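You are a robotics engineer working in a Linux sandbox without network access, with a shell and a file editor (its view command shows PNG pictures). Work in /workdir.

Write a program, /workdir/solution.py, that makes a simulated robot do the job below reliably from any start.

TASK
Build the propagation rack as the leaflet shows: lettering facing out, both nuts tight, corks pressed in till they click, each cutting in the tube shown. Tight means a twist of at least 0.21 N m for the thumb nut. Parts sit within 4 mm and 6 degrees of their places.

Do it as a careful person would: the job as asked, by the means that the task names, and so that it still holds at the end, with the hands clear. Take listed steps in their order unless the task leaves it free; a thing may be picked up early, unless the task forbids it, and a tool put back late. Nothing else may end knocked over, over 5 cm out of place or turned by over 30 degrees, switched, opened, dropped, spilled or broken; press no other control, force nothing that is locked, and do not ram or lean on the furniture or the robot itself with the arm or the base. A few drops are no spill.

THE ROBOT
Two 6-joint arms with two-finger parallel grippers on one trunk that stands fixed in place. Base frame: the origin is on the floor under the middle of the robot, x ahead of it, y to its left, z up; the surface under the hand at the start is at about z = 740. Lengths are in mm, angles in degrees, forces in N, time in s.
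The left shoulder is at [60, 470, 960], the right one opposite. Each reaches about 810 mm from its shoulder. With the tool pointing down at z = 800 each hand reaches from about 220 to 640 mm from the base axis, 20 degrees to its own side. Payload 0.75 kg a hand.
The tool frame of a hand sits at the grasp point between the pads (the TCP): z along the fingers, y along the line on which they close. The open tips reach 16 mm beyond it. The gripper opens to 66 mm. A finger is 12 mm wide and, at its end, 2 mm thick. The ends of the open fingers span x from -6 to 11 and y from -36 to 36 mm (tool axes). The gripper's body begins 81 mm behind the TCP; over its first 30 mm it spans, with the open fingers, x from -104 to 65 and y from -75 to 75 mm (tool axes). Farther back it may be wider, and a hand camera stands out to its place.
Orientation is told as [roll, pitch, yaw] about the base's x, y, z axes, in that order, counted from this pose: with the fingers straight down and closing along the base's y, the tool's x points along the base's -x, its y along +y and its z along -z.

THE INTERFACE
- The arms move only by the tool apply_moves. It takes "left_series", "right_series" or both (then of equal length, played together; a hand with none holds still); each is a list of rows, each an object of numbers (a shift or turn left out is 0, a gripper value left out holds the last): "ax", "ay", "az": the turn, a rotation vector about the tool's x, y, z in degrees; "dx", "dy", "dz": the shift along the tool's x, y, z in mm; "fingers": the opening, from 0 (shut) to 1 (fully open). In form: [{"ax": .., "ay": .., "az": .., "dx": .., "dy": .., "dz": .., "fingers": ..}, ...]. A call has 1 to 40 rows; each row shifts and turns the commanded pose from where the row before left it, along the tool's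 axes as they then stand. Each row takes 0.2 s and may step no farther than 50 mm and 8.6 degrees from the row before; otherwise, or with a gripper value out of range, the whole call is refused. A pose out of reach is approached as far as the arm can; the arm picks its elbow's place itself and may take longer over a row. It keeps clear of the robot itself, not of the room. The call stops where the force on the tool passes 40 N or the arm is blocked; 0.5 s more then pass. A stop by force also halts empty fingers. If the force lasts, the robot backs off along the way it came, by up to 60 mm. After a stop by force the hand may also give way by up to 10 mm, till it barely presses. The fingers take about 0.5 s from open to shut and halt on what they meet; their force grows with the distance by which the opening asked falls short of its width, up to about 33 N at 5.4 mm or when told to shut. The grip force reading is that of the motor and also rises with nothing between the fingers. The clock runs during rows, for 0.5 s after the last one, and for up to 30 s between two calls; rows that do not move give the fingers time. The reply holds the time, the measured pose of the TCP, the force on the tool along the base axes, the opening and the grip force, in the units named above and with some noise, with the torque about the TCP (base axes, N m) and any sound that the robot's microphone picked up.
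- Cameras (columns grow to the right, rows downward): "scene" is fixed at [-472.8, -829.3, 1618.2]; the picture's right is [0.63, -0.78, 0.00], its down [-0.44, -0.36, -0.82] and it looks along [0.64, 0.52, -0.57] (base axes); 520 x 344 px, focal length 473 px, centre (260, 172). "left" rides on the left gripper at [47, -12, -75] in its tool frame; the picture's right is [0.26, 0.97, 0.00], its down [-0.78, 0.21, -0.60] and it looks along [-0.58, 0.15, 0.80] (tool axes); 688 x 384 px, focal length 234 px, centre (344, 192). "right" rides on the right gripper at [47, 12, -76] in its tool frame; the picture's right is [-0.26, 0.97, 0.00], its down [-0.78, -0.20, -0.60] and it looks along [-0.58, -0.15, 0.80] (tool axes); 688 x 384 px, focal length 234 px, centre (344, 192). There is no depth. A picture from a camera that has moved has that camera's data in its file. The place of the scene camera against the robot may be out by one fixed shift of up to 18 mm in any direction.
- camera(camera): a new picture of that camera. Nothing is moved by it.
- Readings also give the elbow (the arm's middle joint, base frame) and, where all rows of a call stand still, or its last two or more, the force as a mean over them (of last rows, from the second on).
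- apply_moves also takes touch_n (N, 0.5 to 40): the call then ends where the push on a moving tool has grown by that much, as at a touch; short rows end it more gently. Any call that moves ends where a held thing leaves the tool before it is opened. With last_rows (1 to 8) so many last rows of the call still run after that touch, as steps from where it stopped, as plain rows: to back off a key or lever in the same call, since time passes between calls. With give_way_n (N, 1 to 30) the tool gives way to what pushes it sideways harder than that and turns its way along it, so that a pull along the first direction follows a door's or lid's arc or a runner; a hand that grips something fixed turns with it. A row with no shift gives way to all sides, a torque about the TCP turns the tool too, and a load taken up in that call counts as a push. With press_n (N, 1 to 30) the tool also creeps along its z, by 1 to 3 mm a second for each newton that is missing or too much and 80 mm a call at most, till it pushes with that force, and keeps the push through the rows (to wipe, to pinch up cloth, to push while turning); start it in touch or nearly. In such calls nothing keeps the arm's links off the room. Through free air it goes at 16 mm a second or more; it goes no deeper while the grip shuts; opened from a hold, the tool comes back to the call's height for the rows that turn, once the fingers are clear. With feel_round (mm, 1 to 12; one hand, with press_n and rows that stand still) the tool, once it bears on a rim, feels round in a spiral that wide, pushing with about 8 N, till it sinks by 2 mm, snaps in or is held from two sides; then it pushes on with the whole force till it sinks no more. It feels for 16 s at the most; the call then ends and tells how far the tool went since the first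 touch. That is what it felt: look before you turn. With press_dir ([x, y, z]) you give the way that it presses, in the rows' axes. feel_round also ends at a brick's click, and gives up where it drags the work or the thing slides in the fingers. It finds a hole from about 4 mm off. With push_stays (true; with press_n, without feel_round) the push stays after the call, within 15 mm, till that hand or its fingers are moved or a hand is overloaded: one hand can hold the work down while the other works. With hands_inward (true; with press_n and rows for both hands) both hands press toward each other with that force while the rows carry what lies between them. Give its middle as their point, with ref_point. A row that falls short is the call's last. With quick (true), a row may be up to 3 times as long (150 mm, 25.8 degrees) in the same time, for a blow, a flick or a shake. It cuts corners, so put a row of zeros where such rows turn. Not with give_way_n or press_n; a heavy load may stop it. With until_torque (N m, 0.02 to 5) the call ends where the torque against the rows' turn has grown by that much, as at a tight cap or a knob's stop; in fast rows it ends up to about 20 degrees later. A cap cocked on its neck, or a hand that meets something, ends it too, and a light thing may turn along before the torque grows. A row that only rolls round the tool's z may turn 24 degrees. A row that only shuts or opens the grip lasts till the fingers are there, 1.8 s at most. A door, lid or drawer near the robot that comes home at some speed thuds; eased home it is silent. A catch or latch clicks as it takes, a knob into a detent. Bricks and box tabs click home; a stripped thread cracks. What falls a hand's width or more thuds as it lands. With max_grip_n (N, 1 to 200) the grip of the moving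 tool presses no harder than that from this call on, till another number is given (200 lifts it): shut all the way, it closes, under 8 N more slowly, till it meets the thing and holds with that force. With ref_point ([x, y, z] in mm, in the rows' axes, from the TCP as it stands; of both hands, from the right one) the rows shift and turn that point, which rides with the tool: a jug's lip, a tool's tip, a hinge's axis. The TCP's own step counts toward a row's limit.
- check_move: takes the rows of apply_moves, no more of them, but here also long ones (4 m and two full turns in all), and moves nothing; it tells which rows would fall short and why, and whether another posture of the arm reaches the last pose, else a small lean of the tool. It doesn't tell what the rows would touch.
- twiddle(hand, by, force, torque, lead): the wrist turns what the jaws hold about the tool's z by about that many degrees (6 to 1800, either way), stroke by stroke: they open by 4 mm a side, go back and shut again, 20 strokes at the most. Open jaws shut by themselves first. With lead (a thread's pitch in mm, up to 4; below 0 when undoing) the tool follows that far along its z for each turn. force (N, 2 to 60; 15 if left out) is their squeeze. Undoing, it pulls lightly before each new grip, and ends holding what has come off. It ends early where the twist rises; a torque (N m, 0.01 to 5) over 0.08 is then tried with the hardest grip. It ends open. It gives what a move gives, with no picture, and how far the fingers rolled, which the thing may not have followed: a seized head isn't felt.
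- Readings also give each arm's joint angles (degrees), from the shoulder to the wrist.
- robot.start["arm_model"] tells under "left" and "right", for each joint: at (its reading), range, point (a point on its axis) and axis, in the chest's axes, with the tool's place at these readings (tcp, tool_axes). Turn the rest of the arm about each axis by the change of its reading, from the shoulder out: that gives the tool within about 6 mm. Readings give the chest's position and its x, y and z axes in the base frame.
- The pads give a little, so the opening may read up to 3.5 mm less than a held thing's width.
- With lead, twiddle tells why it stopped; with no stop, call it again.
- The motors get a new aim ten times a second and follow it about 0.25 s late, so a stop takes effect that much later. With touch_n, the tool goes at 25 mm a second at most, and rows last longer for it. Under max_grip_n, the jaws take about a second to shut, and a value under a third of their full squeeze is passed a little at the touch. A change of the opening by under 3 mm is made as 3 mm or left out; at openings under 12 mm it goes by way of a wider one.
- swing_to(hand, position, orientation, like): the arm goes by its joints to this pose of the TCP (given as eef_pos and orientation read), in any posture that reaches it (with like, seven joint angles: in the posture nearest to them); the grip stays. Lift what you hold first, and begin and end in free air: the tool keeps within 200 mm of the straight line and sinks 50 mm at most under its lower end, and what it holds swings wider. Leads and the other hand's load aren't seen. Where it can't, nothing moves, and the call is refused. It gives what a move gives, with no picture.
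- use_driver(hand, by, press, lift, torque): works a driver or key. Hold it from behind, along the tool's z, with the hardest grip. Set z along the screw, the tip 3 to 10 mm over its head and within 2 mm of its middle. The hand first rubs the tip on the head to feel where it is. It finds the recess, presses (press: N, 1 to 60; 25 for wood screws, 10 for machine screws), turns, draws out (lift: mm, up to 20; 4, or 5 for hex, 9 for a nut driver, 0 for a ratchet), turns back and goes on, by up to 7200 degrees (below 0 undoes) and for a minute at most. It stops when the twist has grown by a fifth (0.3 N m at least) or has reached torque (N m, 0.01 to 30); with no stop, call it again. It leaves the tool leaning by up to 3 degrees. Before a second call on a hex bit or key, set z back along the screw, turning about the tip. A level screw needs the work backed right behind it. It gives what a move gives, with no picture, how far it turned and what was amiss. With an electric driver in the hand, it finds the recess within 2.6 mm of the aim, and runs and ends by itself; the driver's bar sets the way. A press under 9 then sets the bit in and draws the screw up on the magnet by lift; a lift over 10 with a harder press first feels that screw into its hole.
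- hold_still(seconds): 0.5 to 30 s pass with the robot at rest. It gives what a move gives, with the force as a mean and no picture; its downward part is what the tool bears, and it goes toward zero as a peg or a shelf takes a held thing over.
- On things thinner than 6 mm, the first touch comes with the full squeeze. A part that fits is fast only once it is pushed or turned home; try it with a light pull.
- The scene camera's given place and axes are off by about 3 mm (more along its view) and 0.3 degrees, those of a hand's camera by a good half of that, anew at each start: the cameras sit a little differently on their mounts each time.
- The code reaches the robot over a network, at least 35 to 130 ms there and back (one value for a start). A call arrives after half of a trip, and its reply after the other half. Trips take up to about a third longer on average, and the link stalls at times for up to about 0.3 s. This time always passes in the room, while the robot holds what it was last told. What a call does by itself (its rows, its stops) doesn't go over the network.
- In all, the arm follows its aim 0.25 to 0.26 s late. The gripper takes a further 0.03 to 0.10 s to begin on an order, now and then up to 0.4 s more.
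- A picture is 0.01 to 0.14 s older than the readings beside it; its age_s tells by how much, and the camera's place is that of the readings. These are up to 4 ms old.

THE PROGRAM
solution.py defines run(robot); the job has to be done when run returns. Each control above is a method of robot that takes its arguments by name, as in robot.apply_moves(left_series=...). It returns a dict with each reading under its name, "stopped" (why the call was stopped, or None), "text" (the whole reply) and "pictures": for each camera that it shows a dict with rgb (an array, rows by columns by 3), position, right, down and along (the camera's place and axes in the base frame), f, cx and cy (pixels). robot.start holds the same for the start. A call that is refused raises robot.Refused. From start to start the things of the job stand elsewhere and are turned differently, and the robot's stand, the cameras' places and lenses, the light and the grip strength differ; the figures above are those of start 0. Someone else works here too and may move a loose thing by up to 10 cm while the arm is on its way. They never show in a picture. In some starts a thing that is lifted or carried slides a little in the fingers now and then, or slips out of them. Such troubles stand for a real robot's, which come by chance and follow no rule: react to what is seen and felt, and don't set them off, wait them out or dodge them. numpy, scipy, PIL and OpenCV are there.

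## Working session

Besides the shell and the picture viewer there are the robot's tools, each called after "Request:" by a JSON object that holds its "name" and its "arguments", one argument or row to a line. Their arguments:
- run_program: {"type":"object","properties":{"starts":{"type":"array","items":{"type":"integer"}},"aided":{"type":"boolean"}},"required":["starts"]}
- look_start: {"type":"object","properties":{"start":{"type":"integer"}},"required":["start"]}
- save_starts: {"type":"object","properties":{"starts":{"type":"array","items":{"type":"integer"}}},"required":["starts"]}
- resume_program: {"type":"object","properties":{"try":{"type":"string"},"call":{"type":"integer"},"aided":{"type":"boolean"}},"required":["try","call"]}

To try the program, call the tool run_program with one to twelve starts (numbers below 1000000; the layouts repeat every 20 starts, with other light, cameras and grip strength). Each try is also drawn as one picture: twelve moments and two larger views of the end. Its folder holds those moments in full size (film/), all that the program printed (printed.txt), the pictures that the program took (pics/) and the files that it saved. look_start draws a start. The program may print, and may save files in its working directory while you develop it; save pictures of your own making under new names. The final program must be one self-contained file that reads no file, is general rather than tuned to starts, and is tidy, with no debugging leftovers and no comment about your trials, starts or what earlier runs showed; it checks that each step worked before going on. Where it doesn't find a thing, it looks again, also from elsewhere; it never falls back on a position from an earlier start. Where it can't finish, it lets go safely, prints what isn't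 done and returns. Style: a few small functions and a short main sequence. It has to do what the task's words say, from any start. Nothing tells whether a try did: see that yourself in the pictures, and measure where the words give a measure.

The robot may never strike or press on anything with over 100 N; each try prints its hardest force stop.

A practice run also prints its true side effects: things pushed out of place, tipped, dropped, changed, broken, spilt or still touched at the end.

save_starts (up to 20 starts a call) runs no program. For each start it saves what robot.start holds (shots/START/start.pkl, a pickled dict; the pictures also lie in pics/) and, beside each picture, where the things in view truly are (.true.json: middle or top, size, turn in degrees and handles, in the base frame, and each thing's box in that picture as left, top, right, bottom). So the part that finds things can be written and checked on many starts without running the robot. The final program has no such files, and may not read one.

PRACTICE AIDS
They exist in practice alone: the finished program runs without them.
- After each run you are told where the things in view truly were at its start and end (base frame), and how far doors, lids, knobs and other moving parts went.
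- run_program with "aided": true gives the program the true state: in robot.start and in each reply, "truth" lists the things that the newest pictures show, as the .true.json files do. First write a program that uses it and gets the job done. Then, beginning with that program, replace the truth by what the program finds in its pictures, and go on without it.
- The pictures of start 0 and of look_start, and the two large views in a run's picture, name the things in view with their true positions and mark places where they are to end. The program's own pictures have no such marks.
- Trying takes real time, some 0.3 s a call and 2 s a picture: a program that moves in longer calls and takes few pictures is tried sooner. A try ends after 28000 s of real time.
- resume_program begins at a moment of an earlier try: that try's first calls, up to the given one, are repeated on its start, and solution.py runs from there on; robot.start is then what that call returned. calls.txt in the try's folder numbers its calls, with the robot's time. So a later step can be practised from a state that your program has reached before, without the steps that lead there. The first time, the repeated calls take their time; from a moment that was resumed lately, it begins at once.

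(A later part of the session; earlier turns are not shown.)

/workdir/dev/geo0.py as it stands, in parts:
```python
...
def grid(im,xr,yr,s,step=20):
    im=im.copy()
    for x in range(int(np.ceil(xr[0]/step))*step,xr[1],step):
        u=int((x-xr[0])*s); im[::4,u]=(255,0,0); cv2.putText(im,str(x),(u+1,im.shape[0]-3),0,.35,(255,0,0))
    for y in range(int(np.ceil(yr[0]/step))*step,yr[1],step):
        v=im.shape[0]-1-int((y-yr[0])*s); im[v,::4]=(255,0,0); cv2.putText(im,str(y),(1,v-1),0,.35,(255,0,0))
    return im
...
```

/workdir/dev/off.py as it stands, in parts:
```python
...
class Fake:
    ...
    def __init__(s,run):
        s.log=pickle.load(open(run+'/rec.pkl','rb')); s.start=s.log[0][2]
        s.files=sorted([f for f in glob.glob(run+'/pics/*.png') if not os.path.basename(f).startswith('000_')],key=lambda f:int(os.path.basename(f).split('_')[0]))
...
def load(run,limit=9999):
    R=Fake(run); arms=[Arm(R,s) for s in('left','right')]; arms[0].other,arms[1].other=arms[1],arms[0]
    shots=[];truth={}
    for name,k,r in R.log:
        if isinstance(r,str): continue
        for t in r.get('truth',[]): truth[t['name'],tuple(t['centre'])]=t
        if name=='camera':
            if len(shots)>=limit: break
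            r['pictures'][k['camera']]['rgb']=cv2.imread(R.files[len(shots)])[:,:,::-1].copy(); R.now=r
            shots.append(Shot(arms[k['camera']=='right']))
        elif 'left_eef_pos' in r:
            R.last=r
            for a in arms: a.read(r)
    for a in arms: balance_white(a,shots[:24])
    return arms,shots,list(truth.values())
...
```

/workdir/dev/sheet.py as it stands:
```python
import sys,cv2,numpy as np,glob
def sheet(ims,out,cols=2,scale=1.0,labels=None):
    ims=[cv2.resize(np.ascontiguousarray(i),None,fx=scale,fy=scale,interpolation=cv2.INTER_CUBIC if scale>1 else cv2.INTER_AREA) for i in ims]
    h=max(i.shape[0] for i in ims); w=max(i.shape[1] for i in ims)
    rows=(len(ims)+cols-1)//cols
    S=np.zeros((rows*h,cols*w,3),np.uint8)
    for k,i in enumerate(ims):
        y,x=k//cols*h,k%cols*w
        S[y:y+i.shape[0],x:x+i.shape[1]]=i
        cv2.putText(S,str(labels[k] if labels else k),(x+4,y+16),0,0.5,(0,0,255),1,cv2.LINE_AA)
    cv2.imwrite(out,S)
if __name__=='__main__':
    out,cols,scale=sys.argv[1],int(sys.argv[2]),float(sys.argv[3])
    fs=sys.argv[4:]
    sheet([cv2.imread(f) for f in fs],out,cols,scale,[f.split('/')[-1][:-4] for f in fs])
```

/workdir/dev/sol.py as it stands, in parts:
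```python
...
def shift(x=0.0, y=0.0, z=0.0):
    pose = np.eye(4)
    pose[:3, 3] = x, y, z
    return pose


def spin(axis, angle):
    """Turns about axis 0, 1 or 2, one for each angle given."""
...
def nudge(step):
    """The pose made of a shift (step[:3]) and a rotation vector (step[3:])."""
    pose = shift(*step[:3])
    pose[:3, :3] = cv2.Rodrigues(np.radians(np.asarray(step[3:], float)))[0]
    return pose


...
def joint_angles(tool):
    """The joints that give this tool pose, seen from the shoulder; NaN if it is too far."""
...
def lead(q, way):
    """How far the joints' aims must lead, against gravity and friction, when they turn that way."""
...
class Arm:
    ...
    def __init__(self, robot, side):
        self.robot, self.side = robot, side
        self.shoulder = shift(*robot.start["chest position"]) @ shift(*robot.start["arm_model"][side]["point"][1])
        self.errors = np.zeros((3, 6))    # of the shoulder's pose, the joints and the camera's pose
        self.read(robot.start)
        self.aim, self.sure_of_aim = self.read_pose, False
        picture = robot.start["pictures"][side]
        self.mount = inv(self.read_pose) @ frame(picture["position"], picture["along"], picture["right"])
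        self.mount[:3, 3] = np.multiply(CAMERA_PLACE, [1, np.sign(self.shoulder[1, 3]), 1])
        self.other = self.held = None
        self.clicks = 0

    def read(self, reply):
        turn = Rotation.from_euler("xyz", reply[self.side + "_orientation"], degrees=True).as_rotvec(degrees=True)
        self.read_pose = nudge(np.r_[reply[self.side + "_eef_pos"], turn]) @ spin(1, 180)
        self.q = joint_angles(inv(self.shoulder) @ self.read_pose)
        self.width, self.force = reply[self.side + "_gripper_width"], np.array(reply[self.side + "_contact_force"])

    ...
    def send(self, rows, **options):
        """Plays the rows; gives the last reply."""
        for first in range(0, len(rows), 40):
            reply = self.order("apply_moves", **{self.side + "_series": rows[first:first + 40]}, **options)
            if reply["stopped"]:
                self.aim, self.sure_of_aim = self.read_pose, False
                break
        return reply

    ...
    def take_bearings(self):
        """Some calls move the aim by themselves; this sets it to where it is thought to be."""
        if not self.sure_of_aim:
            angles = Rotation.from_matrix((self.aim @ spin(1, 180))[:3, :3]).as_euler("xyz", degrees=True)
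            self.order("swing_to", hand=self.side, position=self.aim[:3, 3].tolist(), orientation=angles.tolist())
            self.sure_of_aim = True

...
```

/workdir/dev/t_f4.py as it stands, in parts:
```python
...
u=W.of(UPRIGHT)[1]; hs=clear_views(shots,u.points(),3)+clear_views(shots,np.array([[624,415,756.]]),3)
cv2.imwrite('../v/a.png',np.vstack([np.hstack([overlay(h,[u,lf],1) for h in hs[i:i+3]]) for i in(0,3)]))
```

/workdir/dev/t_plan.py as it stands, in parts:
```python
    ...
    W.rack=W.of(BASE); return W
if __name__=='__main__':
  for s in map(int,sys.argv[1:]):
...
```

View /workdir/v/a.png

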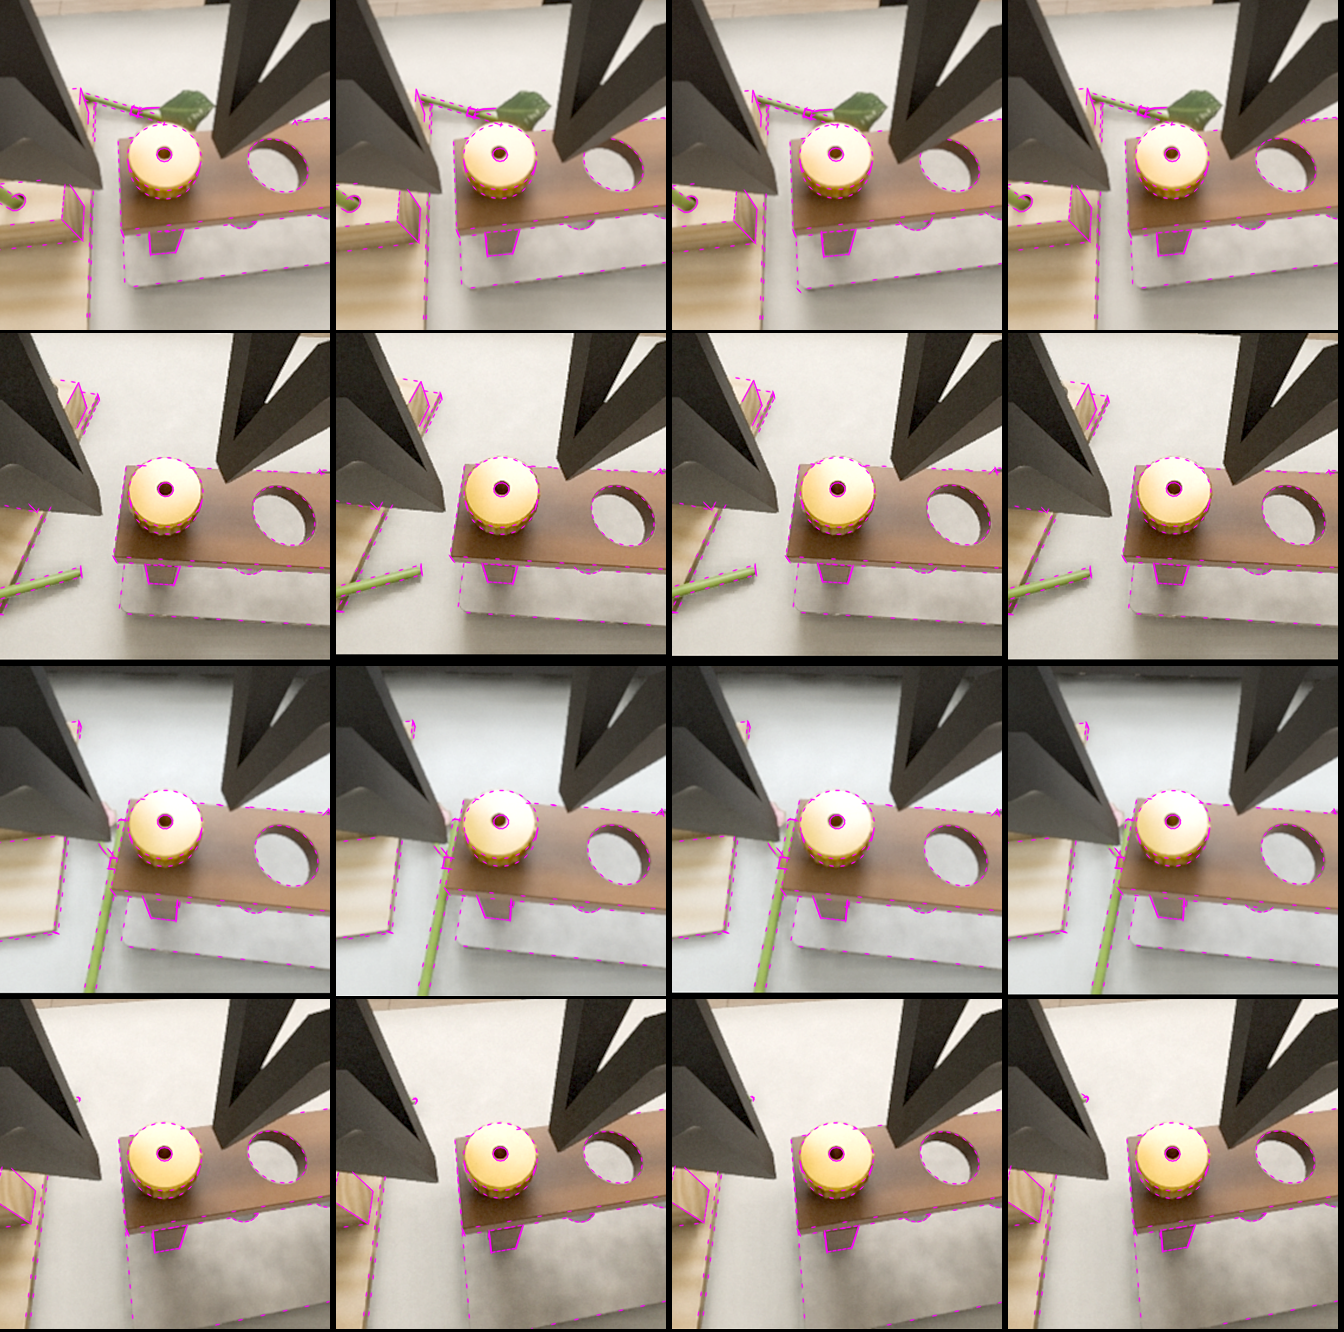

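```bash
cd /workdir; cat > dev/tr.sh <<'E'
#!/bin/bash
# tr.sh RUN : steps and troubles, compact
for d in /workdir/runs/$1*; do echo "== $(basename $d) $(tail -1 $d/out.txt)"; grep -a "^STEP\|^TROUBLE\|^REFUSED\|Error" $d/out.txt | sed 's/^STEP \(.*\) state \([0-9]*\) call \([0-9]*\).*/[\2 \1@\3]/; s/^TROUBLE [a-z]* \(plate \|nut \|cutting \)\?the /!/; s/; the commanded.*//; s/stopped in row [0-9]* ([a-z ]*): //; s/is not where it was/lost/; s/thumb //g; s/ cutting//g; s/name //g' | cut -c1-90 | uniq -c | awk '{n=$1; $1=""; printf "%s%s", $0, (n>1?" x"n:"")} END{print ""}'; done
E
chmod +x dev/tr.sh; dev/tr.sh 034
```

```text
== 034_start101 cpu 63.9 calls 798
 [1 plate@91] [2 upright@132] [3 upright@197] [4 rail@249] [5 nut@305] [6 nut@513] !nut lost x12
== 034_start102 cpu 100.9 calls 988
 [1 plate@91] [2 upright@137] [3 upright@186] [4 rail@231] [5 nut@273] [6 nut@597] !nut lost x8 [7 tube@962] !right arm finds no clear way x12
== 034_start104 cpu 69.6 calls 893
 [1 plate@110] [2 upright@153] [3 upright@218] [4 rail@284] [5 nut@360] [6 nut@545] !nut lost x12
== 034_start105 cpu 49.4 calls 264

== 034_start108 cpu 77.3 calls 833
 [1 plate@117] [2 upright@168] [3 upright@232] [4 rail@272] [5 nut@316] !left arm was stopped: the held thing left the tool [6 nut@544] !nut lost x12
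== 034_start109 cpu 123.2 calls 1811
 [1 plate@91] [2 upright@132] [3 upright@196] [4 rail@279] !rail does not go in [5 nut@417] [6 nut@625] [7 tube@992] !base lost [8 tube@1052] !base lost x2 [9 tube@1144] [10 tube@1195] [11 cork@1247] [12 cork@1312] [13 cork@1377] [14 cork@1441] [15 green@1506] [16 pink@1603] [17 white@1676] [18 purple@1736] !purple lost ValueError: expected a matrix (2-D array), got a 1 array
== 034_start111 cpu 59.8 calls 859
 [1 plate@90] [2 upright@148] [3 upright@217] [4 rail@255] !rail lost [5 nut@320] [6 nut@582] !nut lost x12
== 034_start114 cpu 68.1 calls 815
 [1 plate@90] [2 upright@129] [3 upright@192] [4 rail@232] [5 nut@276] [6 nut@475] !nut does not go in !nut lost
== 034_start116 cpu 61.0 calls 753
 [1 plate@77] [2 upright@118] [3 upright@193] [4 rail@233] [5 nut@279] !left arm was stopped: the force on the tool passed its limit at 40 N (the readings are fr x2 !nut lost
== 034_start119 cpu 64.4 calls 1057
 [1 plate@77] [2 upright@119] [3 upright@187] [4 rail@247] [5 nut@293] !nut lost [6 nut@517] !nut lost x3 !right arm cannot reach there !nut lost !right arm was stopped: the force on the tool passed its limit at 40 N (the readings are f !nut lost TROUBLE nut there is no room to turn the nut x5
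```

```bash
cd /workdir; awk '/STEP thumb nut state 6/{f=1} f{print}' runs/034_start114/out.txt | grep -v "^fit\|together" | cut -c1-130 | head -110; ls runs/034_start114/snap | tail -12
```

```text
STEP thumb nut state 6 call 475 t 875
  plan thumb nut 6.91 3.81
     thumb nut [ 3.05 -0.73 -1.15 -0.03  0.04  0.  ] [0.4]
take thumb nut left lean 0.29 width 30.0
    stop 32 [-2.1 -4.2 -1.6] -0.18
    stop 20 [-0.57 -1.86  0.7 ] 0.2
    stop 10 [-1.65 -0.05 -1.28] -0.0
    stop 4 [-0.22 -0.33  0.93] -0.01
    stop 0 [-0.21 -0.22 -0.56] -0.01
  shut [-0.69  0.09  0.67 -0.51 -0.54  0.08] 29.1
     thumb nut [-0.37 -1.06 -0.8  -0.01 -0.26 -0.  ] [0.24]
  slid? [-2.07  0.33  2.22  0.04  1.56 -0.  ] 0.63
    stop 16 [-1.98 -2.47 -0.66] 0.03
    stop 8 [-0.49 -2.06  1.93] 0.22
    stop 3 [-0.34  1.42 -0.98] -0.08
    stop -2 [-0.55  1.92  0.92] -0.08
  down [-1.93 -1.21 -1.04 -0.19  0.7   0.08]
  plan thumb nut 2.21 inf
     thumb nut [ 0.77  0.55  0.99 -0.   -0.04  0.  ] [0.17]
     thumb nut [ 0.8   0.55  1.04 -0.   -0.04  0.  ] [0.18]
take thumb nut right lean 10.69 width 30.0
    stop 32 [0.12 1.14 1.31] 0.02
    stop 20 [ 0.92  0.51 -0.22] 0.12
    stop 10 [ 1.57 -0.26 -0.2 ] 0.02
    stop 4 [ 0.19 -0.68  0.69] -0.08
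    stop 0 [-0.31  1.28 -0.4 ] 0.3
  shut [-0.76  0.25  0.64 -0.37 -0.01  0.11] 28.3
     base [ 2.18 -1.28  0.4   0.03  0.02 -0.15]
     rail [-0.43  0.5  -0.24 -0.02 -0.12 -0.03]
     upright [-0.19  0.15  0.15  0.08 -0.09 -0.16]
     thumb nut [ 0.01 -1.49 -0.01  0.16  0.26 -0.04]
     shot [ 1.15 -0.65 -0.84 -0.09 -0.05  0.03] [0.42 0.28 0.38 0.29]
    stop 23 [ -3.99  -0.43 -15.58] -0.28
    stop 17 [ -3.92  -0.64 -11.8 ] -0.21
    stop 12 [-3.01 -0.61 -6.52] -0.2
    stop 9 [-0.9  -0.44 -3.65] 0.24
    stop 6.5 [-0.83 -0.76 -0.34] 0.24
    stop 2.16 [1.94 1.12 4.13] 0.24
    stop 1.66 [1.64 0.93 3.64] 0.24
    stop 1.16 [1.15 0.26 4.15] 0.24
    stop 0.66 [-0.31 -0.57  2.27] 0.13
    stop -1.07 [-0.12 -0.57  4.1 ] 0.23
    stop -1.57 [-0.43 -0.69  6.31] -0.27
    stop -2.07 [0.79 0.09 5.07] -0.77
    stop -2.57 [0.32 0.6  5.57] -1.67
  worked 3.0 4
TROUBLE thumb nut the thumb nut does not go in
  plan thumb nut 0.24 inf
     base [-0.06  0.2   0.02 -0.01  0.06  0.09]
     rail [ 0.02  0.23 -0.02  0.02  0.07 -0.05]
     upright [ 0.01  0.09 -0.37 -0.14  0.07 -0.24]
     thumb nut [ 0.18  0.06 -0.4   0.01  0.45  0.  ]
     shot [ 1.15 -0.73 -0.44 -0.1   0.01  0.05] [0.49 0.32 0.32 0.28]
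    stop 23 [-0.68 -0.57 -5.31] -0.02
    stop 17 [-0.27 -0.21 -0.13] -0.04
    stop 12 [-0.44  0.45 -0.14] 0.01
    stop 9 [-0.31  0.77  1.05] 0.01
    stop 6.5 [ 0.19  0.15 -0.05] 0.03
    stop 2.45 [0.08 0.45 0.3 ] 0.02
    stop -1.25 [-0.    0.18  1.09] 0.02
  worked -0.16 0
    turn 23 0.17 28.3 [-1.69  0.92  1.71]
     base [-0.56 -0.96 -0.55  0.01 -0.13 -0.06]
     rail [ 0.02 -0.08 -0.03 -0.04 -0.09  0.03]
     upright [ 0.18 -0.31  0.32  0.42  0.06 -0.17]
     thumb nut [ 0.45  0.61 -0.36 -0.06  0.22  0.  ]
     shot [-0.26  1.6  -0.32 -0.08 -0.1   0.  ] [0.52 0.22 0.33 0.38]
  on rack thumb nut [ 0.43  1.52 -0.7  -0.04  0.35 -1.56]
     base [-1.83  0.29 -0.44 -0.18 -0.03  0.17]
     rail [ 0.02 -0.07  0.    0.02  0.01  0.01]
     upright [-0.01  0.1   0.01 -0.06 -0.   -0.  ]
     thumb nut [-0.02 -0.11 -0.64  0.03 -0.01 -0.04] [0.32 0.34 0.28 0.04]
  on rack thumb nut [ 0.37  1.24 -1.34  0.18  0.33 -1.6 ]
    stop 12 [ 1.23 -2.65  4.48] -0.04
    stop 6 [ 2.8  -1.18  5.85] -0.06
    stop 2 [-1.29 -1.77 -3.19] -0.06
    stop 0 [-0.86 -1.44 -2.2 ] -0.06
stroke 328 lean 0.0 height 4.64 29.1
    turn 20 0.15 29.1 [ 0.42 -0.47 -2.44]
    turn 40 0.13 29.1 [ 1.61 -1.44 -2.85]
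    turn 60 0.14 29.1 [ 0.91 -2.33 -3.13]
    turn 80 0.14 29.1 [ 1.89 -1.51 -3.04]
    turn 81 0.16 29.1 [ 1.55 -1.64 -2.54]
     base [-0.05 -0.01 -0.19  0.01 -0.05 -0.02]
     rail [-0.02 -0.02 -0.    0.01 -0.01  0.01]
     upright [-0.04  0.05  0.   -0.02 -0.01 -0.02]
     thumb nut [ 0.05 -0.01  0.1   0.    0.01 -0.  ] [0.58 0.33 0.2  0.08]
  on rack thumb nut [ 0.45  1.14 -2.16  0.19  0.39 -1.6 ]
    stop 12 [-0.42 -1.39 -0.91] -0.04
    stop 6 [-0.12 -1.08 -4.81] -0.05
    stop 2 [-0.22 -1.17 -1.31] -0.05
    stop 0 [-0.84  0.4   2.57] -0.05
stroke 328 lean 0.0 height 3.83 28.9
    turn 20 0.13 28.9 [ 1.74 -1.92  4.95]
    turn 40 0.16 28.9 [ 2.42 -1.71  5.24]
    turn 60 0.14 28.3 [ 1.92 -2.1   4.45]
    turn 80 0.15 28.3 [1.41 0.73 7.64]
    turn 81 0.15 28.3 [1.76 0.5  3.74]
     base [ 0.01 -0.25  0.44 -0.04  0.05  0.02]
     rail [0.03 0.03 0.01 0.02 0.01 0.  ]
     upright [-0.07  0.06  0.   -0.04 -0.03 -0.04]
     thumb nut [-0.03 -0.07 -0.52  0.02 -0.01  0.  ] [0.54 0.3  0.17 0.1 ]
  on rack thumb nut [ 0.49  0.92 -3.59  0.23  0.32 -1.6 ]
    stop 12 [-1.   -1.64 -2.77] -0.04
    stop 6 [-0.58 -1.5  -2.88] -0.05
    stop 2 [ 0.89 -0.56  0.99] -0.05
    stop 0 [-2.17 -0.66 -4.28] -0.06
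stroke 328 lean 0.0 height 2.4 28.3
    turn 4 0.11 28.3 [-1.76 -0.55 -1.48]
    turn 8 0.11 28.3 [-1.96  0.17 -1.69]
014_seated_rail.png
015_take_thumb_nut.png
016_up_thumb_nut.png
017_seated_thumb_nut.png
018_take_thumb_nut.png
019_take_thumb_nut.png
020_up_thumb_nut.png
021_stuck_thumb_nut.png
022_up_thumb_nut.png
023_seated_thumb_nut.png
024_amiss_thumb_nut.png
025_closer_thumb_nut.png
```

```bash
cd /workdir; awk '/STEP thumb nut state 5/{f=1} f{print}' runs/034_start116/out.txt | grep -v "^fit\|together\|^     " | cut -c1-130 | tail -70; ls runs/034_start116/snap | tail -5
```

```text
  on rack thumb nut [-0.26  0.09 -3.44 -0.31 -0.35  4.65]
    stop 12 [  1.75   4.49 -16.55] -0.11
    stop 6 [-0.4   3.9  -9.98] -0.13
    stop 2 [-0.86  1.79 -6.67] 0.72
    stop 0 [-0.64  0.85 -0.44] 0.76
stroke 108 lean 28.0 height 2.56 28.4
    turn 4 0.07 28.4 [-0.98  1.15  5.5 ]
    turn 8 0.05 28.4 [-1.15 -0.01  6.09]
    turn 12 0.04 28.4 [-2.03 -0.    7.14]
    turn 16 0.12 28.4 [-3.04 -0.89 10.89]
    turn 20 0.13 28.4 [-3.98 -1.35 11.3 ]
    turn 24 0.1 28.4 [-4.88 -1.99 11.68]
    turn 26 0.0 28.6 [-0.9  -0.31 15.26]
  on rack thumb nut [-0.23  0.31 -4.02 -0.36 -0.45  4.62]
    stop 12 [-2.21 -2.48 12.2 ] 0.0
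    stop 6 [-2.1  -1.46 -4.26] -0.05
    stop 2 [-0.16 -0.97 -1.66] -0.21
    stop 0 [-0.81 -0.02 -5.03] -0.0
stroke 92 lean 20.0 height 1.98 28.6
    turn 4 0.25 28.6 [ 0.95  0.17 -3.59]
    turn 5 0.23 28.6 [ 0.83 -0.06 -3.62]
    turn 6 0.29 28.6 [ 0.34 -0.13 -3.59]
    turn 7 0.27 28.6 [ 0.42 -0.34 -3.55]
    turn 8 0.29 28.6 [ 0.27 -0.51 -3.61]
    turn 9 0.22 28.6 [-0.08 -0.37 -3.71]
    turn 13 0.14 28.2 [-1.43  0.8  -3.7 ]
    turn 17 0.11 28.2 [-1.36  0.51 -4.27]
    turn 21 0.19 28.2 [-0.27 -1.56 -3.95]
    turn 22 0.13 28.2 [ 0.19 -1.58 -4.02]
  on rack thumb nut [-0.1   0.27 -2.97 -0.29 -0.57  4.64]
    stop 12 [  0.91   5.02 -16.53] -0.16
    stop 6 [ 0.2   2.67 -4.07] 0.06
    stop 2 [0.6  0.86 1.75] 0.43
    stop 0 [ 1.53 -1.26  3.03] 0.75
stroke 112 lean 28.0 height 3.03 28.9
    turn 4 0.1 28.9 [-0.63 -0.04  2.83]
    turn 8 0.1 28.7 [-0.34  0.12  2.83]
    turn 12 0.07 28.7 [-1.24  0.12  2.63]
    turn 16 0.06 28.7 [-2.98  0.64  2.47]
    turn 20 0.05 28.7 [-2.86  0.27  3.69]
    turn 24 0.11 28.7 [-3.41 -0.01  4.25]
    turn 27 0.12 28.6 [-1.9   1.87  4.59]
  on rack thumb nut [-0.22  0.23 -4.83 -0.35 -0.54  4.69]
    stop 12 [-1.57 -2.75 12.8 ] -0.36
    stop 6 [-1.01  0.08 -9.91] 0.16
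    stop 2 [0.17 1.97 0.72] -0.0
    stop 0 [ 1.14  0.77 -0.13] 0.04
stroke 92 lean 20.0 height 1.17 29.1
    turn 4 0.05 29.1 [2.27 0.42 0.17]
    turn 8 0.08 29.1 [ 1.27 -0.87  0.18]
    turn 12 0.13 29.1 [-0.57 -0.47 -0.33]
    turn 16 0.13 29.1 [-1.49 -1.47 -0.74]
    turn 20 0.17 29.1 [-1.63 -2.61 -0.45]
    turn 22 0.15 29.1 [-0.87 -2.58 -0.47]
  on rack thumb nut [-0.49  0.09 -4.6  -0.28 -0.61  4.57]
    stop 12 [  0.75   3.98 -15.62] -0.18
    stop 6 [ 0.08  4.57 -9.37] -0.11
    stop 2 [ 0.66  1.12 -5.86] 0.71
    stop 0 [-0.03  0.4  -3.68] 0.91
stroke 104 lean 28.0 height 1.4 29.1
    turn 4 0.04 29.1 [-1.35  0.73  4.49]
    turn 8 -0.03 29.1 [-1.44  0.44  7.55]
    turn 12 0.01 29.1 [-1.62 -0.52  8.33]
    turn 16 0.0 29.1 [-3.27 -1.52 12.87]
    turn 20 0.07 29.1 [-3.28 -0.51 12.85]
    turn 24 0.07 28.9 [-3.48 -0.2  13.95]
    turn 25 0.11 28.9 [-3.3  -0.38 14.27]
  on rack thumb nut [-0.49  0.05 -4.49 -0.21 -0.67  4.55]
TROUBLE thumb nut the thumb nut is not where it was
cpu 61.0 calls 753
014_take_thumb_nut.png
015_up_thumb_nut.png
016_seated_thumb_nut.png
017_amiss_thumb_nut.png
018_closer_thumb_nut.png
```

```bash
cd /workdir/dev; export OMP_NUM_THREADS=1 OPENBLAS_NUM_THREADS=1; cat > t_j.py <<'E'
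from off import *
def series(run):
    L=pickle.load(open(run+'/rec.pkl','rb')); st=L[0][2]; out={'left':[],'right':[]}
    def P(p,o): return nudge(np.r_[p,Rotation.from_euler('xyz',o,degrees=True).as_rotvec(degrees=True)])@spin(1,180)
    for side in out:
        sh=inv(shift(*st['chest position'])@shift(*st['arm_model'][side]['point'][1])); aim=None; q=joint_angles(sh@P(st[side+'_eef_pos'],st[side+'_orientation']))
        for i,(n,k,r) in enumerate(L):
            if not isinstance(r,dict) or side+'_eef_pos' not in r: continue
            q0,a0=q,aim; q=joint_angles(sh@P(r[side+'_eef_pos'],r[side+'_orientation'])); rows=k.get(side+'_series') if n=='apply_moves' else None
            if n=='swing_to' and k['hand']==side: aim=P(k['position'],k['orientation']); a0=None
            if rows and aim is not None:
                for x in rows: aim=aim@nudge([x.get(c,0) for c in('dx','dy','dz','ax','ay','az')])
                if r['stopped']: aim=None
            if aim is not None and a0 is not None:
                out[side].append(np.r_[i,r['time'],len(rows or []),r[side+'_gripper_width'],joint_angles(sh@a0),joint_angles(sh@aim),q0,q,r[side+'_contact_force'],r[side+'_torque']])
    return {s:np.array(v) for s,v in out.items()}
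if __name__=='__main__':
    D={os.path.basename(r):series(r) for r in sorted(glob.glob('../runs/03[34]_*'))}; pickle.dump(D,open('/tmp/J.pkl','wb'))
    import matplotlib; matplotlib.use('Agg'); import matplotlib.pyplot as plt
    f,ax=plt.subplots(4,5,figsize=(20,13))
    for row,(run,side) in enumerate([('034_start116','left'),('034_start114','right'),('034_start109','right'),('034_start109','left')]):
        d=D[run][side]; d=d[d[:,2]>0]; a0,a,q0,q=d[:,4:10],d[:,10:16],d[:,16:22],d[:,22:28]; sag=np.array([lead(x,np.zeros(6)) for x in q]); reach=-sag[:,1]/1.39
        for j in range(5):
            y=(a-q-sag)[:,j]; ax[row,j].scatter(np.arcsinh((q-q0)[:,j]/.2),y,s=5,c=reach,vmin=.4,vmax=1,cmap='jet'); ax[row,j].set_title(run[4:]+side+str(j)); ax[row,j].grid(); ax[row,j].set_ylim(np.array([-1,1])*[1,2,1.5,1,1][j])
    plt.tight_layout(); plt.savefig('../v/a.png',dpi=90)
E
python3 t_j.py
```

```text
Traceback (most recent call last):
  File "/workdir/dev/t_j.py", line 19, in <module>
    import matplotlib; matplotlib.use('Agg'); import matplotlib.pyplot as plt
    ^^^^^^^^^^^^^^^^^
ModuleNotFoundError: No module named 'matplotlib'
```

```bash
cd /workdir; wc -l src/*.py; cat src/00_head.py src/10_solids.py src/15_shapes.py
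```

```text
  100 src/00_head.py
   91 src/10_solids.py
  116 src/15_shapes.py
  211 src/20_arm.py
  149 src/30_calib.py
  158 src/40_fit.py
  122 src/45_world.py
  193 src/50_find.py
   50 src/55_survey.py
  121 src/56_all.py
  181 src/60_plan.py
  127 src/70_handle.py
  107 src/80_build.py
   86 src/85_nuts.py
   26 src/86_corks.py
  119 src/90_main.py
 1957 total
"""Builds the propagation rack with two arms and their hand cameras.

The arms are first calibrated from a round of pictures.  Every part has a small 3D model that is
fitted to the edges in the pictures: before it is picked, in the hand, and again where it ends.
Lengths are in mm, angles in degrees, and a pose is a 4x4 matrix in the robot's base frame.
"""
import itertools

import cv2
import numpy as np
from numpy.linalg import inv, norm
from scipy import ndimage
from scipy.optimize import linear_sum_assignment
from scipy.spatial import ConvexHull
from scipy.spatial.distance import cdist
from scipy.spatial.transform import Rotation

TABLE = 740.0
X, Y, Z = np.eye(3)
RANDOM = np.random.default_rng(0)


class Trouble(Exception):
    """A step did not work."""


class Hopeless(Exception):
    """There is no use in trying again."""


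# ---------------------------------------------------------------- poses

def shift(x=0.0, y=0.0, z=0.0):
    pose = np.eye(4)
    pose[:3, 3] = x, y, z
    return pose


def spin(axis, angle):
    """Turns about axis 0, 1 or 2, one for each angle given."""
    angle = np.radians(angle)
    pose = np.tile(np.eye(4), np.shape(angle) + (1, 1))
    i, j = (axis + 1) % 3, (axis + 2) % 3
    pose[..., i, i] = pose[..., j, j] = np.cos(angle)
    pose[..., j, i], pose[..., i, j] = np.sin(angle), -np.sin(angle)
    return pose


def nudge(step):
    """The pose made of a shift (step[:3]) and a rotation vector (step[3:])."""
    pose = shift(*step[:3])
    pose[:3, :3] = cv2.Rodrigues(np.radians(np.asarray(step[3:], float)))[0]
    return pose


def step_between(a, b):
    """The shift and rotation vector, in the axes of a, that lead from a to b."""
    change = inv(a) @ b
    return np.r_[change[:3, 3], Rotation.from_matrix(change[:3, :3]).as_rotvec(degrees=True)]


def adjoint(pose):
    """The matrix that turns a small step in this frame into the same motion as seen from outside it."""
    turn = pose[:3, :3]
    return np.block([[turn, np.radians(np.cross(pose[:3, 3], turn.T)).T], [0 * turn, turn]])


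def put(pose, points):
    """Points given in a frame, as seen from outside it."""
    return np.asarray(points, float) @ np.swapaxes(pose[..., :3, :3], -1, -2) + (
        pose[:3, 3] if pose.ndim == 2 else pose[..., None, :3, 3])


def unit(vectors):
    return vectors / np.maximum(norm(vectors, axis=-1, keepdims=True), 1e-9)


def frame(origin, z_axis, x_hint=X):
    """The pose at origin with this z axis and its x axis as near to x_hint as can be."""
    z = unit(np.asarray(z_axis, float))
    y = unit(np.cross(z, np.asarray(x_hint) + [1e-4, 2e-4, 3e-4]))
    pose = shift(*origin)
    pose[:3, :3] = np.c_[np.cross(y, z), y, z]
    return pose


def tilt(pose):
    """How far the z axis leans from straight up."""
    return np.degrees(np.arccos(np.clip(pose[..., 2, 2], -1, 1)))


def heading(vector):
    return np.degrees(np.arctan2(vector[..., 1], vector[..., 0]))


def pointing(at, yaw=0.0, lean=0.0, roll=0.0):
    """A tool pose: the fingers point down and lean by `lean` toward the heading `yaw`."""
    return shift(*at) @ spin(2, yaw) @ spin(1, 180 - lean) @ spin(0, roll)


# ---------------------------------------------------------------- solids

def corners(*ranges):
    return np.array(list(itertools.product(*ranges)), float)


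def ring(radius, z, count=12, x=0.0, y=0.0):
    angle = np.arange(count) * 2 * np.pi / count
    return np.c_[x + radius * np.cos(angle), y + radius * np.sin(angle), np.full(count, z)]


def hull(points):
    """A convex solid as its face planes (outward normal, offset)."""
    return np.unique(ConvexHull(points).equations.round(4), axis=0)


def plane_heights(solids, points):
    planes = np.vstack(solids)
    return points @ planes[:, :3].T + planes[:, 3], np.cumsum([0] + [len(s) for s in solids[:-1]])


def distances(solids, points):
    """From each point to each solid; too small near corners, negative inside."""
    heights, firsts = plane_heights(solids, points)
    return np.maximum.reduceat(heights, firsts, -1)


def hidden(solids, eye, points, grow=0.0):
    """Which points lie behind or in one of the solids, grown by so much."""
    heights, firsts = plane_heights(solids, np.vstack([eye, points]))
    near, far = heights[0] - grow, heights[1:] - grow
    cut = near / np.where(abs(near - far) < 1e-9, 1e-9, near - far)
    enter = np.where(near > 0, np.where(far > 0, 2, cut), 0)
    leave = np.where((near <= 0) & (far > 0), cut, 1)
    return (np.maximum.reduceat(enter, firsts, 1) < np.minimum.reduceat(leave, firsts, 1)).any(1)


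def placed(solids, pose):
    back = inv(pose)
    return [planes @ back for planes in solids]


def balls(start, end, count):
    """A row of spheres (x, y, z, radius)."""
    return np.linspace(start, end, count)


def carried(poses, spheres):
    centres = put(poses, spheres[:, :3])
    return np.concatenate([centres, np.broadcast_to(spheres[:, 3:], centres.shape[:-1] + (1,))], -1)


def ball_gaps(some, others):
    """The least gap from each set of spheres to the other spheres."""
    apart = cdist(some[..., :3].reshape(-1, 3), others[:, :3]) - others[:, 3]
    return (apart.min(1).reshape(some.shape[:-1]) - some[..., 3]).min(-1)


# One finger, with y counted from its pad; then the rest of the hand; both in tool axes.
FINGER_SOLIDS = [
    hull(np.vstack([corners((-3, 7), (0, 2), (17,)), corners((19,), (6, 21), (-40,)),
                    corners((-31,), (9, 24), (-55,)), corners((20,), (8, 24), (-60,))])),
    hull(np.vstack([ring(9, y, 8, 19.5, -51.5) for y in (7, 25)])[:, [0, 2, 1]]),
    hull(corners((-24, 21), (9, 24), (-81, -58)))]
HAND_SOLIDS = [hull(corners((-22, 22), (-75, 75), (-106, -83))), hull(corners((-25, 30), (-24, 24), (-200, -106))),
               hull(corners((-112, -62), (-22, 22), (-136, -96)))]
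FINGER_BALLS = np.vstack([
    [[-1.5, 1, 15.5, 1.5], [2, 1, 15.5, 1.5], [5.5, 1, 15.5, 1.5]],
    *[np.c_[x, y, z, r] for z, y, r, low, high in [
        ([11.5] * 3, [2.2] * 3, [2.2] * 3, -3, 6), ([6] * 3, [3.2] * 3, [3] * 3, -4.5, 6.5),
        ([-1] * 3, [4.5] * 3, [4] * 3, -6, 7), ([-10] * 3, [6.5] * 3, [5] * 3, -9, 8),
        ([-21] * 3, [9] * 3, [6.5] * 3, -12, 9), ([-35] * 3, [12] * 3, [8] * 3, -16, 11),
        ([-52] * 3, [16] * 3, [11] * 3, -21, 18)] for x in [np.linspace(low, high, 3)]],
    balls((-12, 17, -71, 14), (10, 17, -71, 14), 2)])
HAND_BALLS = np.vstack([
    balls((-10, -62, -95, 16), (-10, 62, -95, 16), 7), balls((10, -62, -95, 16), (10, 62, -95, 16), 7),
    np.c_[corners((-96,), (-11, 11), (-110,)), [15] * 2], np.c_[corners((-76,), (-11, 11), (-122,)), [15] * 2],
    [[-102, 0, -122, 18], [-48, 0, -130, 18], [51, -12, -79, 15], [51, 12, -79, 15]],
    balls((0, 0, -130, 33), (0, 0, -205, 38), 3)])


def hand_solids(width):
    finger = placed(FINGER_SOLIDS, shift(y=width / 2))
    return finger + [planes * [1, -1, 1, 1] for planes in finger] + HAND_SOLIDS


def hand_balls(width):
    finger = FINGER_BALLS + [0, width / 2, 0, 0]
    return np.vstack([finger, finger * [1, -1, 1, 1], HAND_BALLS])


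# ---------------------------------------------------------------- models of the things

class Shape:
    """A rigid model: convex solids, and points along its edges to be looked for in pictures."""

    def __init__(self):
        self.solids, self.rods = [], []
        self.edges = np.zeros((0, 4, 3))    # point, step to the next one, normals of its faces (one at a hole)
        self.tones = np.zeros(0, int)
        self.skin = np.zeros((0, 3))

    def edge(self, points, steps, normals, others, tone):
        self.edges = np.vstack([self.edges, np.stack(np.broadcast_arrays(points, steps, normals, others), 1)])
        self.tones = np.r_[self.tones, [tone] * len(points)]

    def line(self, start, end, normal, other, tone):
        count = int(np.sqrt(norm(end - start)) * 1.4 + 0.31)
        step = (end - start) / count
        self.edge(start + np.outer(np.arange(count) + 0.5, step), step, normal, other, tone)

    def block(self, xs, ys, zs, tone):
        self.solids.append(hull(corners(xs, ys, zs)))
        self.skin = np.vstack([self.skin, corners(*[np.linspace(*r, int((r[1] - r[0]) / 12) + 2) for r in (xs, ys, zs)])])
        limits, axes = np.array([xs, ys, zs], float), np.eye(3)
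        for axis, a, b in itertools.product(range(3), (0, 1), (0, 1)):
            i, j = (axis + 1) % 3, (axis + 2) % 3
            ends = limits[i, a] * axes[i] + limits[j, b] * axes[j] + np.outer(limits[axis], axes[axis])
            self.line(*ends, (2 * a - 1) * axes[i], (2 * b - 1) * axes[j], tone)
        return self

    def circle(self, radius, z, x, y, face, side, tone):
        count = int(radius * 0.8 + 10.13)
        out = ring(1, 0, count)
        self.edge(ring(radius, z, count, x, y), np.cross(Z, out) * radius * 2 * np.pi / count,
                  face * Z, out * side, tone)

    def rod(self, start, end, radius, tone):
        """The two sides of something round, which shift with the viewpoint."""
        self.rods.append((frame(start, np.subtract(end, start)), norm(np.subtract(end, start)), radius, tone))
        return self

    def drum(self, radius, zs, tone):
        self.solids.append(hull(np.vstack([ring(radius, z) for z in zs])))
        self.skin = np.vstack([self.skin] + [ring(radius, z, 8) for z in np.linspace(*zs, int((zs[1] - zs[0]) / 8) + 2)])
        self.rod(zs[0] * Z, zs[1] * Z, radius, tone)
        for z, face in zip(zs, (-1, 1)):
            self.circle(radius, z, 0, 0, face, 1, tone)
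        return self

    def lump(self, points):
        """A solid without edges to look for."""
        self.solids.append(hull(points))
        self.skin = np.vstack([self.skin, points])
        return self

    def bores(self, radius, z, xs=(0,), y=0, face=1):
        for x in xs:
            self.circle(radius, z, x, y, face, 0, self.tones[0])
        return self

    def recess(self, length, width, z, xs=(0,), y=0):
        for x in xs:
            rim = corners((x - length / 2, x + length / 2), (y - width / 2, y + width / 2), (z,))[[0, 2, 3, 1, 0]]
            for start, end in zip(rim, rim[1:]):
                self.line(start, end, Z, 0 * Z, self.tones[0])
        return self

    def balls(self):
        return np.c_[self.skin, np.zeros(len(self.skin))]

    def outline(self, eye):
        """The edges that face the eye: points, steps, the way out (0 if there is none), tones."""
        points, steps, first, second = np.swapaxes(self.edges, 0, 1)
        sight = unit(eye - points)
        facing = np.stack([(first * sight).sum(1), (second * sight).sum(1)])
        shown = facing.max(0) > 0.08
        out = np.where(second.any(1)[:, None], (first + second) * (facing.min(0) < 0)[:, None], np.cross(Z, steps))
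        parts = [(points[shown], steps[shown], out[shown], self.tones[shown])]
        for pose, length, radius, tone in self.rods:
            count, aside = int(np.sqrt(length) * 1.4 + 0.31), put(inv(pose), eye)[:2]
            for side in (-1, 1) if norm(aside) > 1.2 * radius else ():
                out = (pose @ spin(2, heading(aside) + side * np.degrees(np.arccos(radius / norm(aside)))))[:3, 0]
                step = np.tile(pose[:3, 2] * length / count, (count, 1))
                parts.append((pose[:3, 3] + radius * out + step.cumsum(0) - step / 2, step,
                              np.tile(out, (count, 1)), np.full(count, tone)))
        return [np.concatenate(column) for column in zip(*parts)]


GREY, PINE, WALNUT, BRASS, CORK, STEM, BLACK, GLASS, SHADE, GREEN, PINK, WHITE, PURPLE = range(13)
SOCKETS, STUDS, SLOTS = (-90, -30, 30, 90), (-145, 145), (-84, -28, 28, 84)

# The base's origin is in its top face, with x along it and y toward its back; the trays stand alike.
BASE = (Shape().block((-170, 170), (-50, 50), (-25.5, 0), GREY).bores(13.2, 0, SOCKETS, 12)
        .recess(16.7, 28.6, 0, STUDS, 12).recess(81.4, 6, 0, y=-36))
RAIL = Shape().block((-164.8, 164.8), (-21.9, 21.9), (0.9, 11.9), WALNUT).bores(13.6, 12, SOCKETS).bores(3.85, 12, STUDS)
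PLATE = Shape().block((-39.7, 39.7), (-2.4, 2.4), (0, 42), BLACK)
UPRIGHT = (Shape().block((-7.9, 7.9), (-21.7, 21.7), (0, 60), WALNUT).block((-7.8, 7.8), (-13.7, 13.7), (-15, 0), WALNUT)
           .drum(2.85, (60, 81.8), BRASS))
NUT = Shape().drum(14.8, (7, 16), BRASS).drum(7.5, (0, 7), BRASS).bores(2.9, 16).bores(2.9, 0, face=-1)
STOPPER = (Shape().drum(15, (0, 12), CORK).drum(11, (-7.5, 0), CORK).bores(7.5, 12).bores(4.5, -10, face=-1)
           .lump(np.vstack([ring(9, -7.5, 6), ring(8, -10.2, 6)])))
TUBE = Shape().drum(12.4, (0, 110), GLASS)
CUTTING = (Shape().drum(3.2, (2, 167), STEM).drum(3.7, (134, 141), BRASS)
           .rod((0, 5, 141.5), (0, 18, 149.5), 1.6, STEM).rod((0, 18, 149.5), (0, 30, 159.5), 1.5, STEM)
           .lump(np.vstack([corners((-2, 2), (3, 6), (140,)), corners((-2, 2), (28, 32), (160,)), [(0, 16, 152)]]))
           .lump(np.array([(0, 28, 158), (-15, 34, 169), (15, 34, 169), (-22, 45, 179), (22, 45, 179), (0, 48, 186),
                           (-14, 62, 189), (14, 62, 189), (0, 52, 178), (0, 76, 196)])))
STALK = np.linspace((0, 9, 143.3), (0, 28, 157.3), 6)     # of the leaf, which stands off toward y
LEAF = np.array([(0, 36, 172), (-9, 42, 180), (9, 42, 180), (0, 48, 184), (-8, 55, 189), (8, 55, 189), (0, 62, 191)])
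PARTS_TRAY = (Shape().block((-110, 110), (-110, 110), (0, 8.7), PINE).block((-100, 100), (55, 105), (8.7, 24.7), PINE)
              .block((-50, 50), (-90, -70), (8.7, 21.7), PINE))
PLANT_TRAY = (Shape().block((-115, 115), (-100, 100), (0, 8.3), PINE).block((-110, 110), (-80, -40), (8.3, 43.3), PINE)
              .block((-110, 110), (8, 32), (8.3, 63.3), PINE).bores(13.5, 43.3, SLOTS, -60).bores(4.5, 63.3, SLOTS, 20))
LEAFLET = Shape().lump(corners((-225, 225), (0, 330), (-4, 1)))     # x along its foot, z out of its face
PLATFORM = Shape().lump(corners((-260, 186), (-620, 620), (600, 838)))
FAR_SIDE = Shape().lump(corners((660, 1100), (-900, 900), (600, 840)))     # of the table, where other things may lie
```

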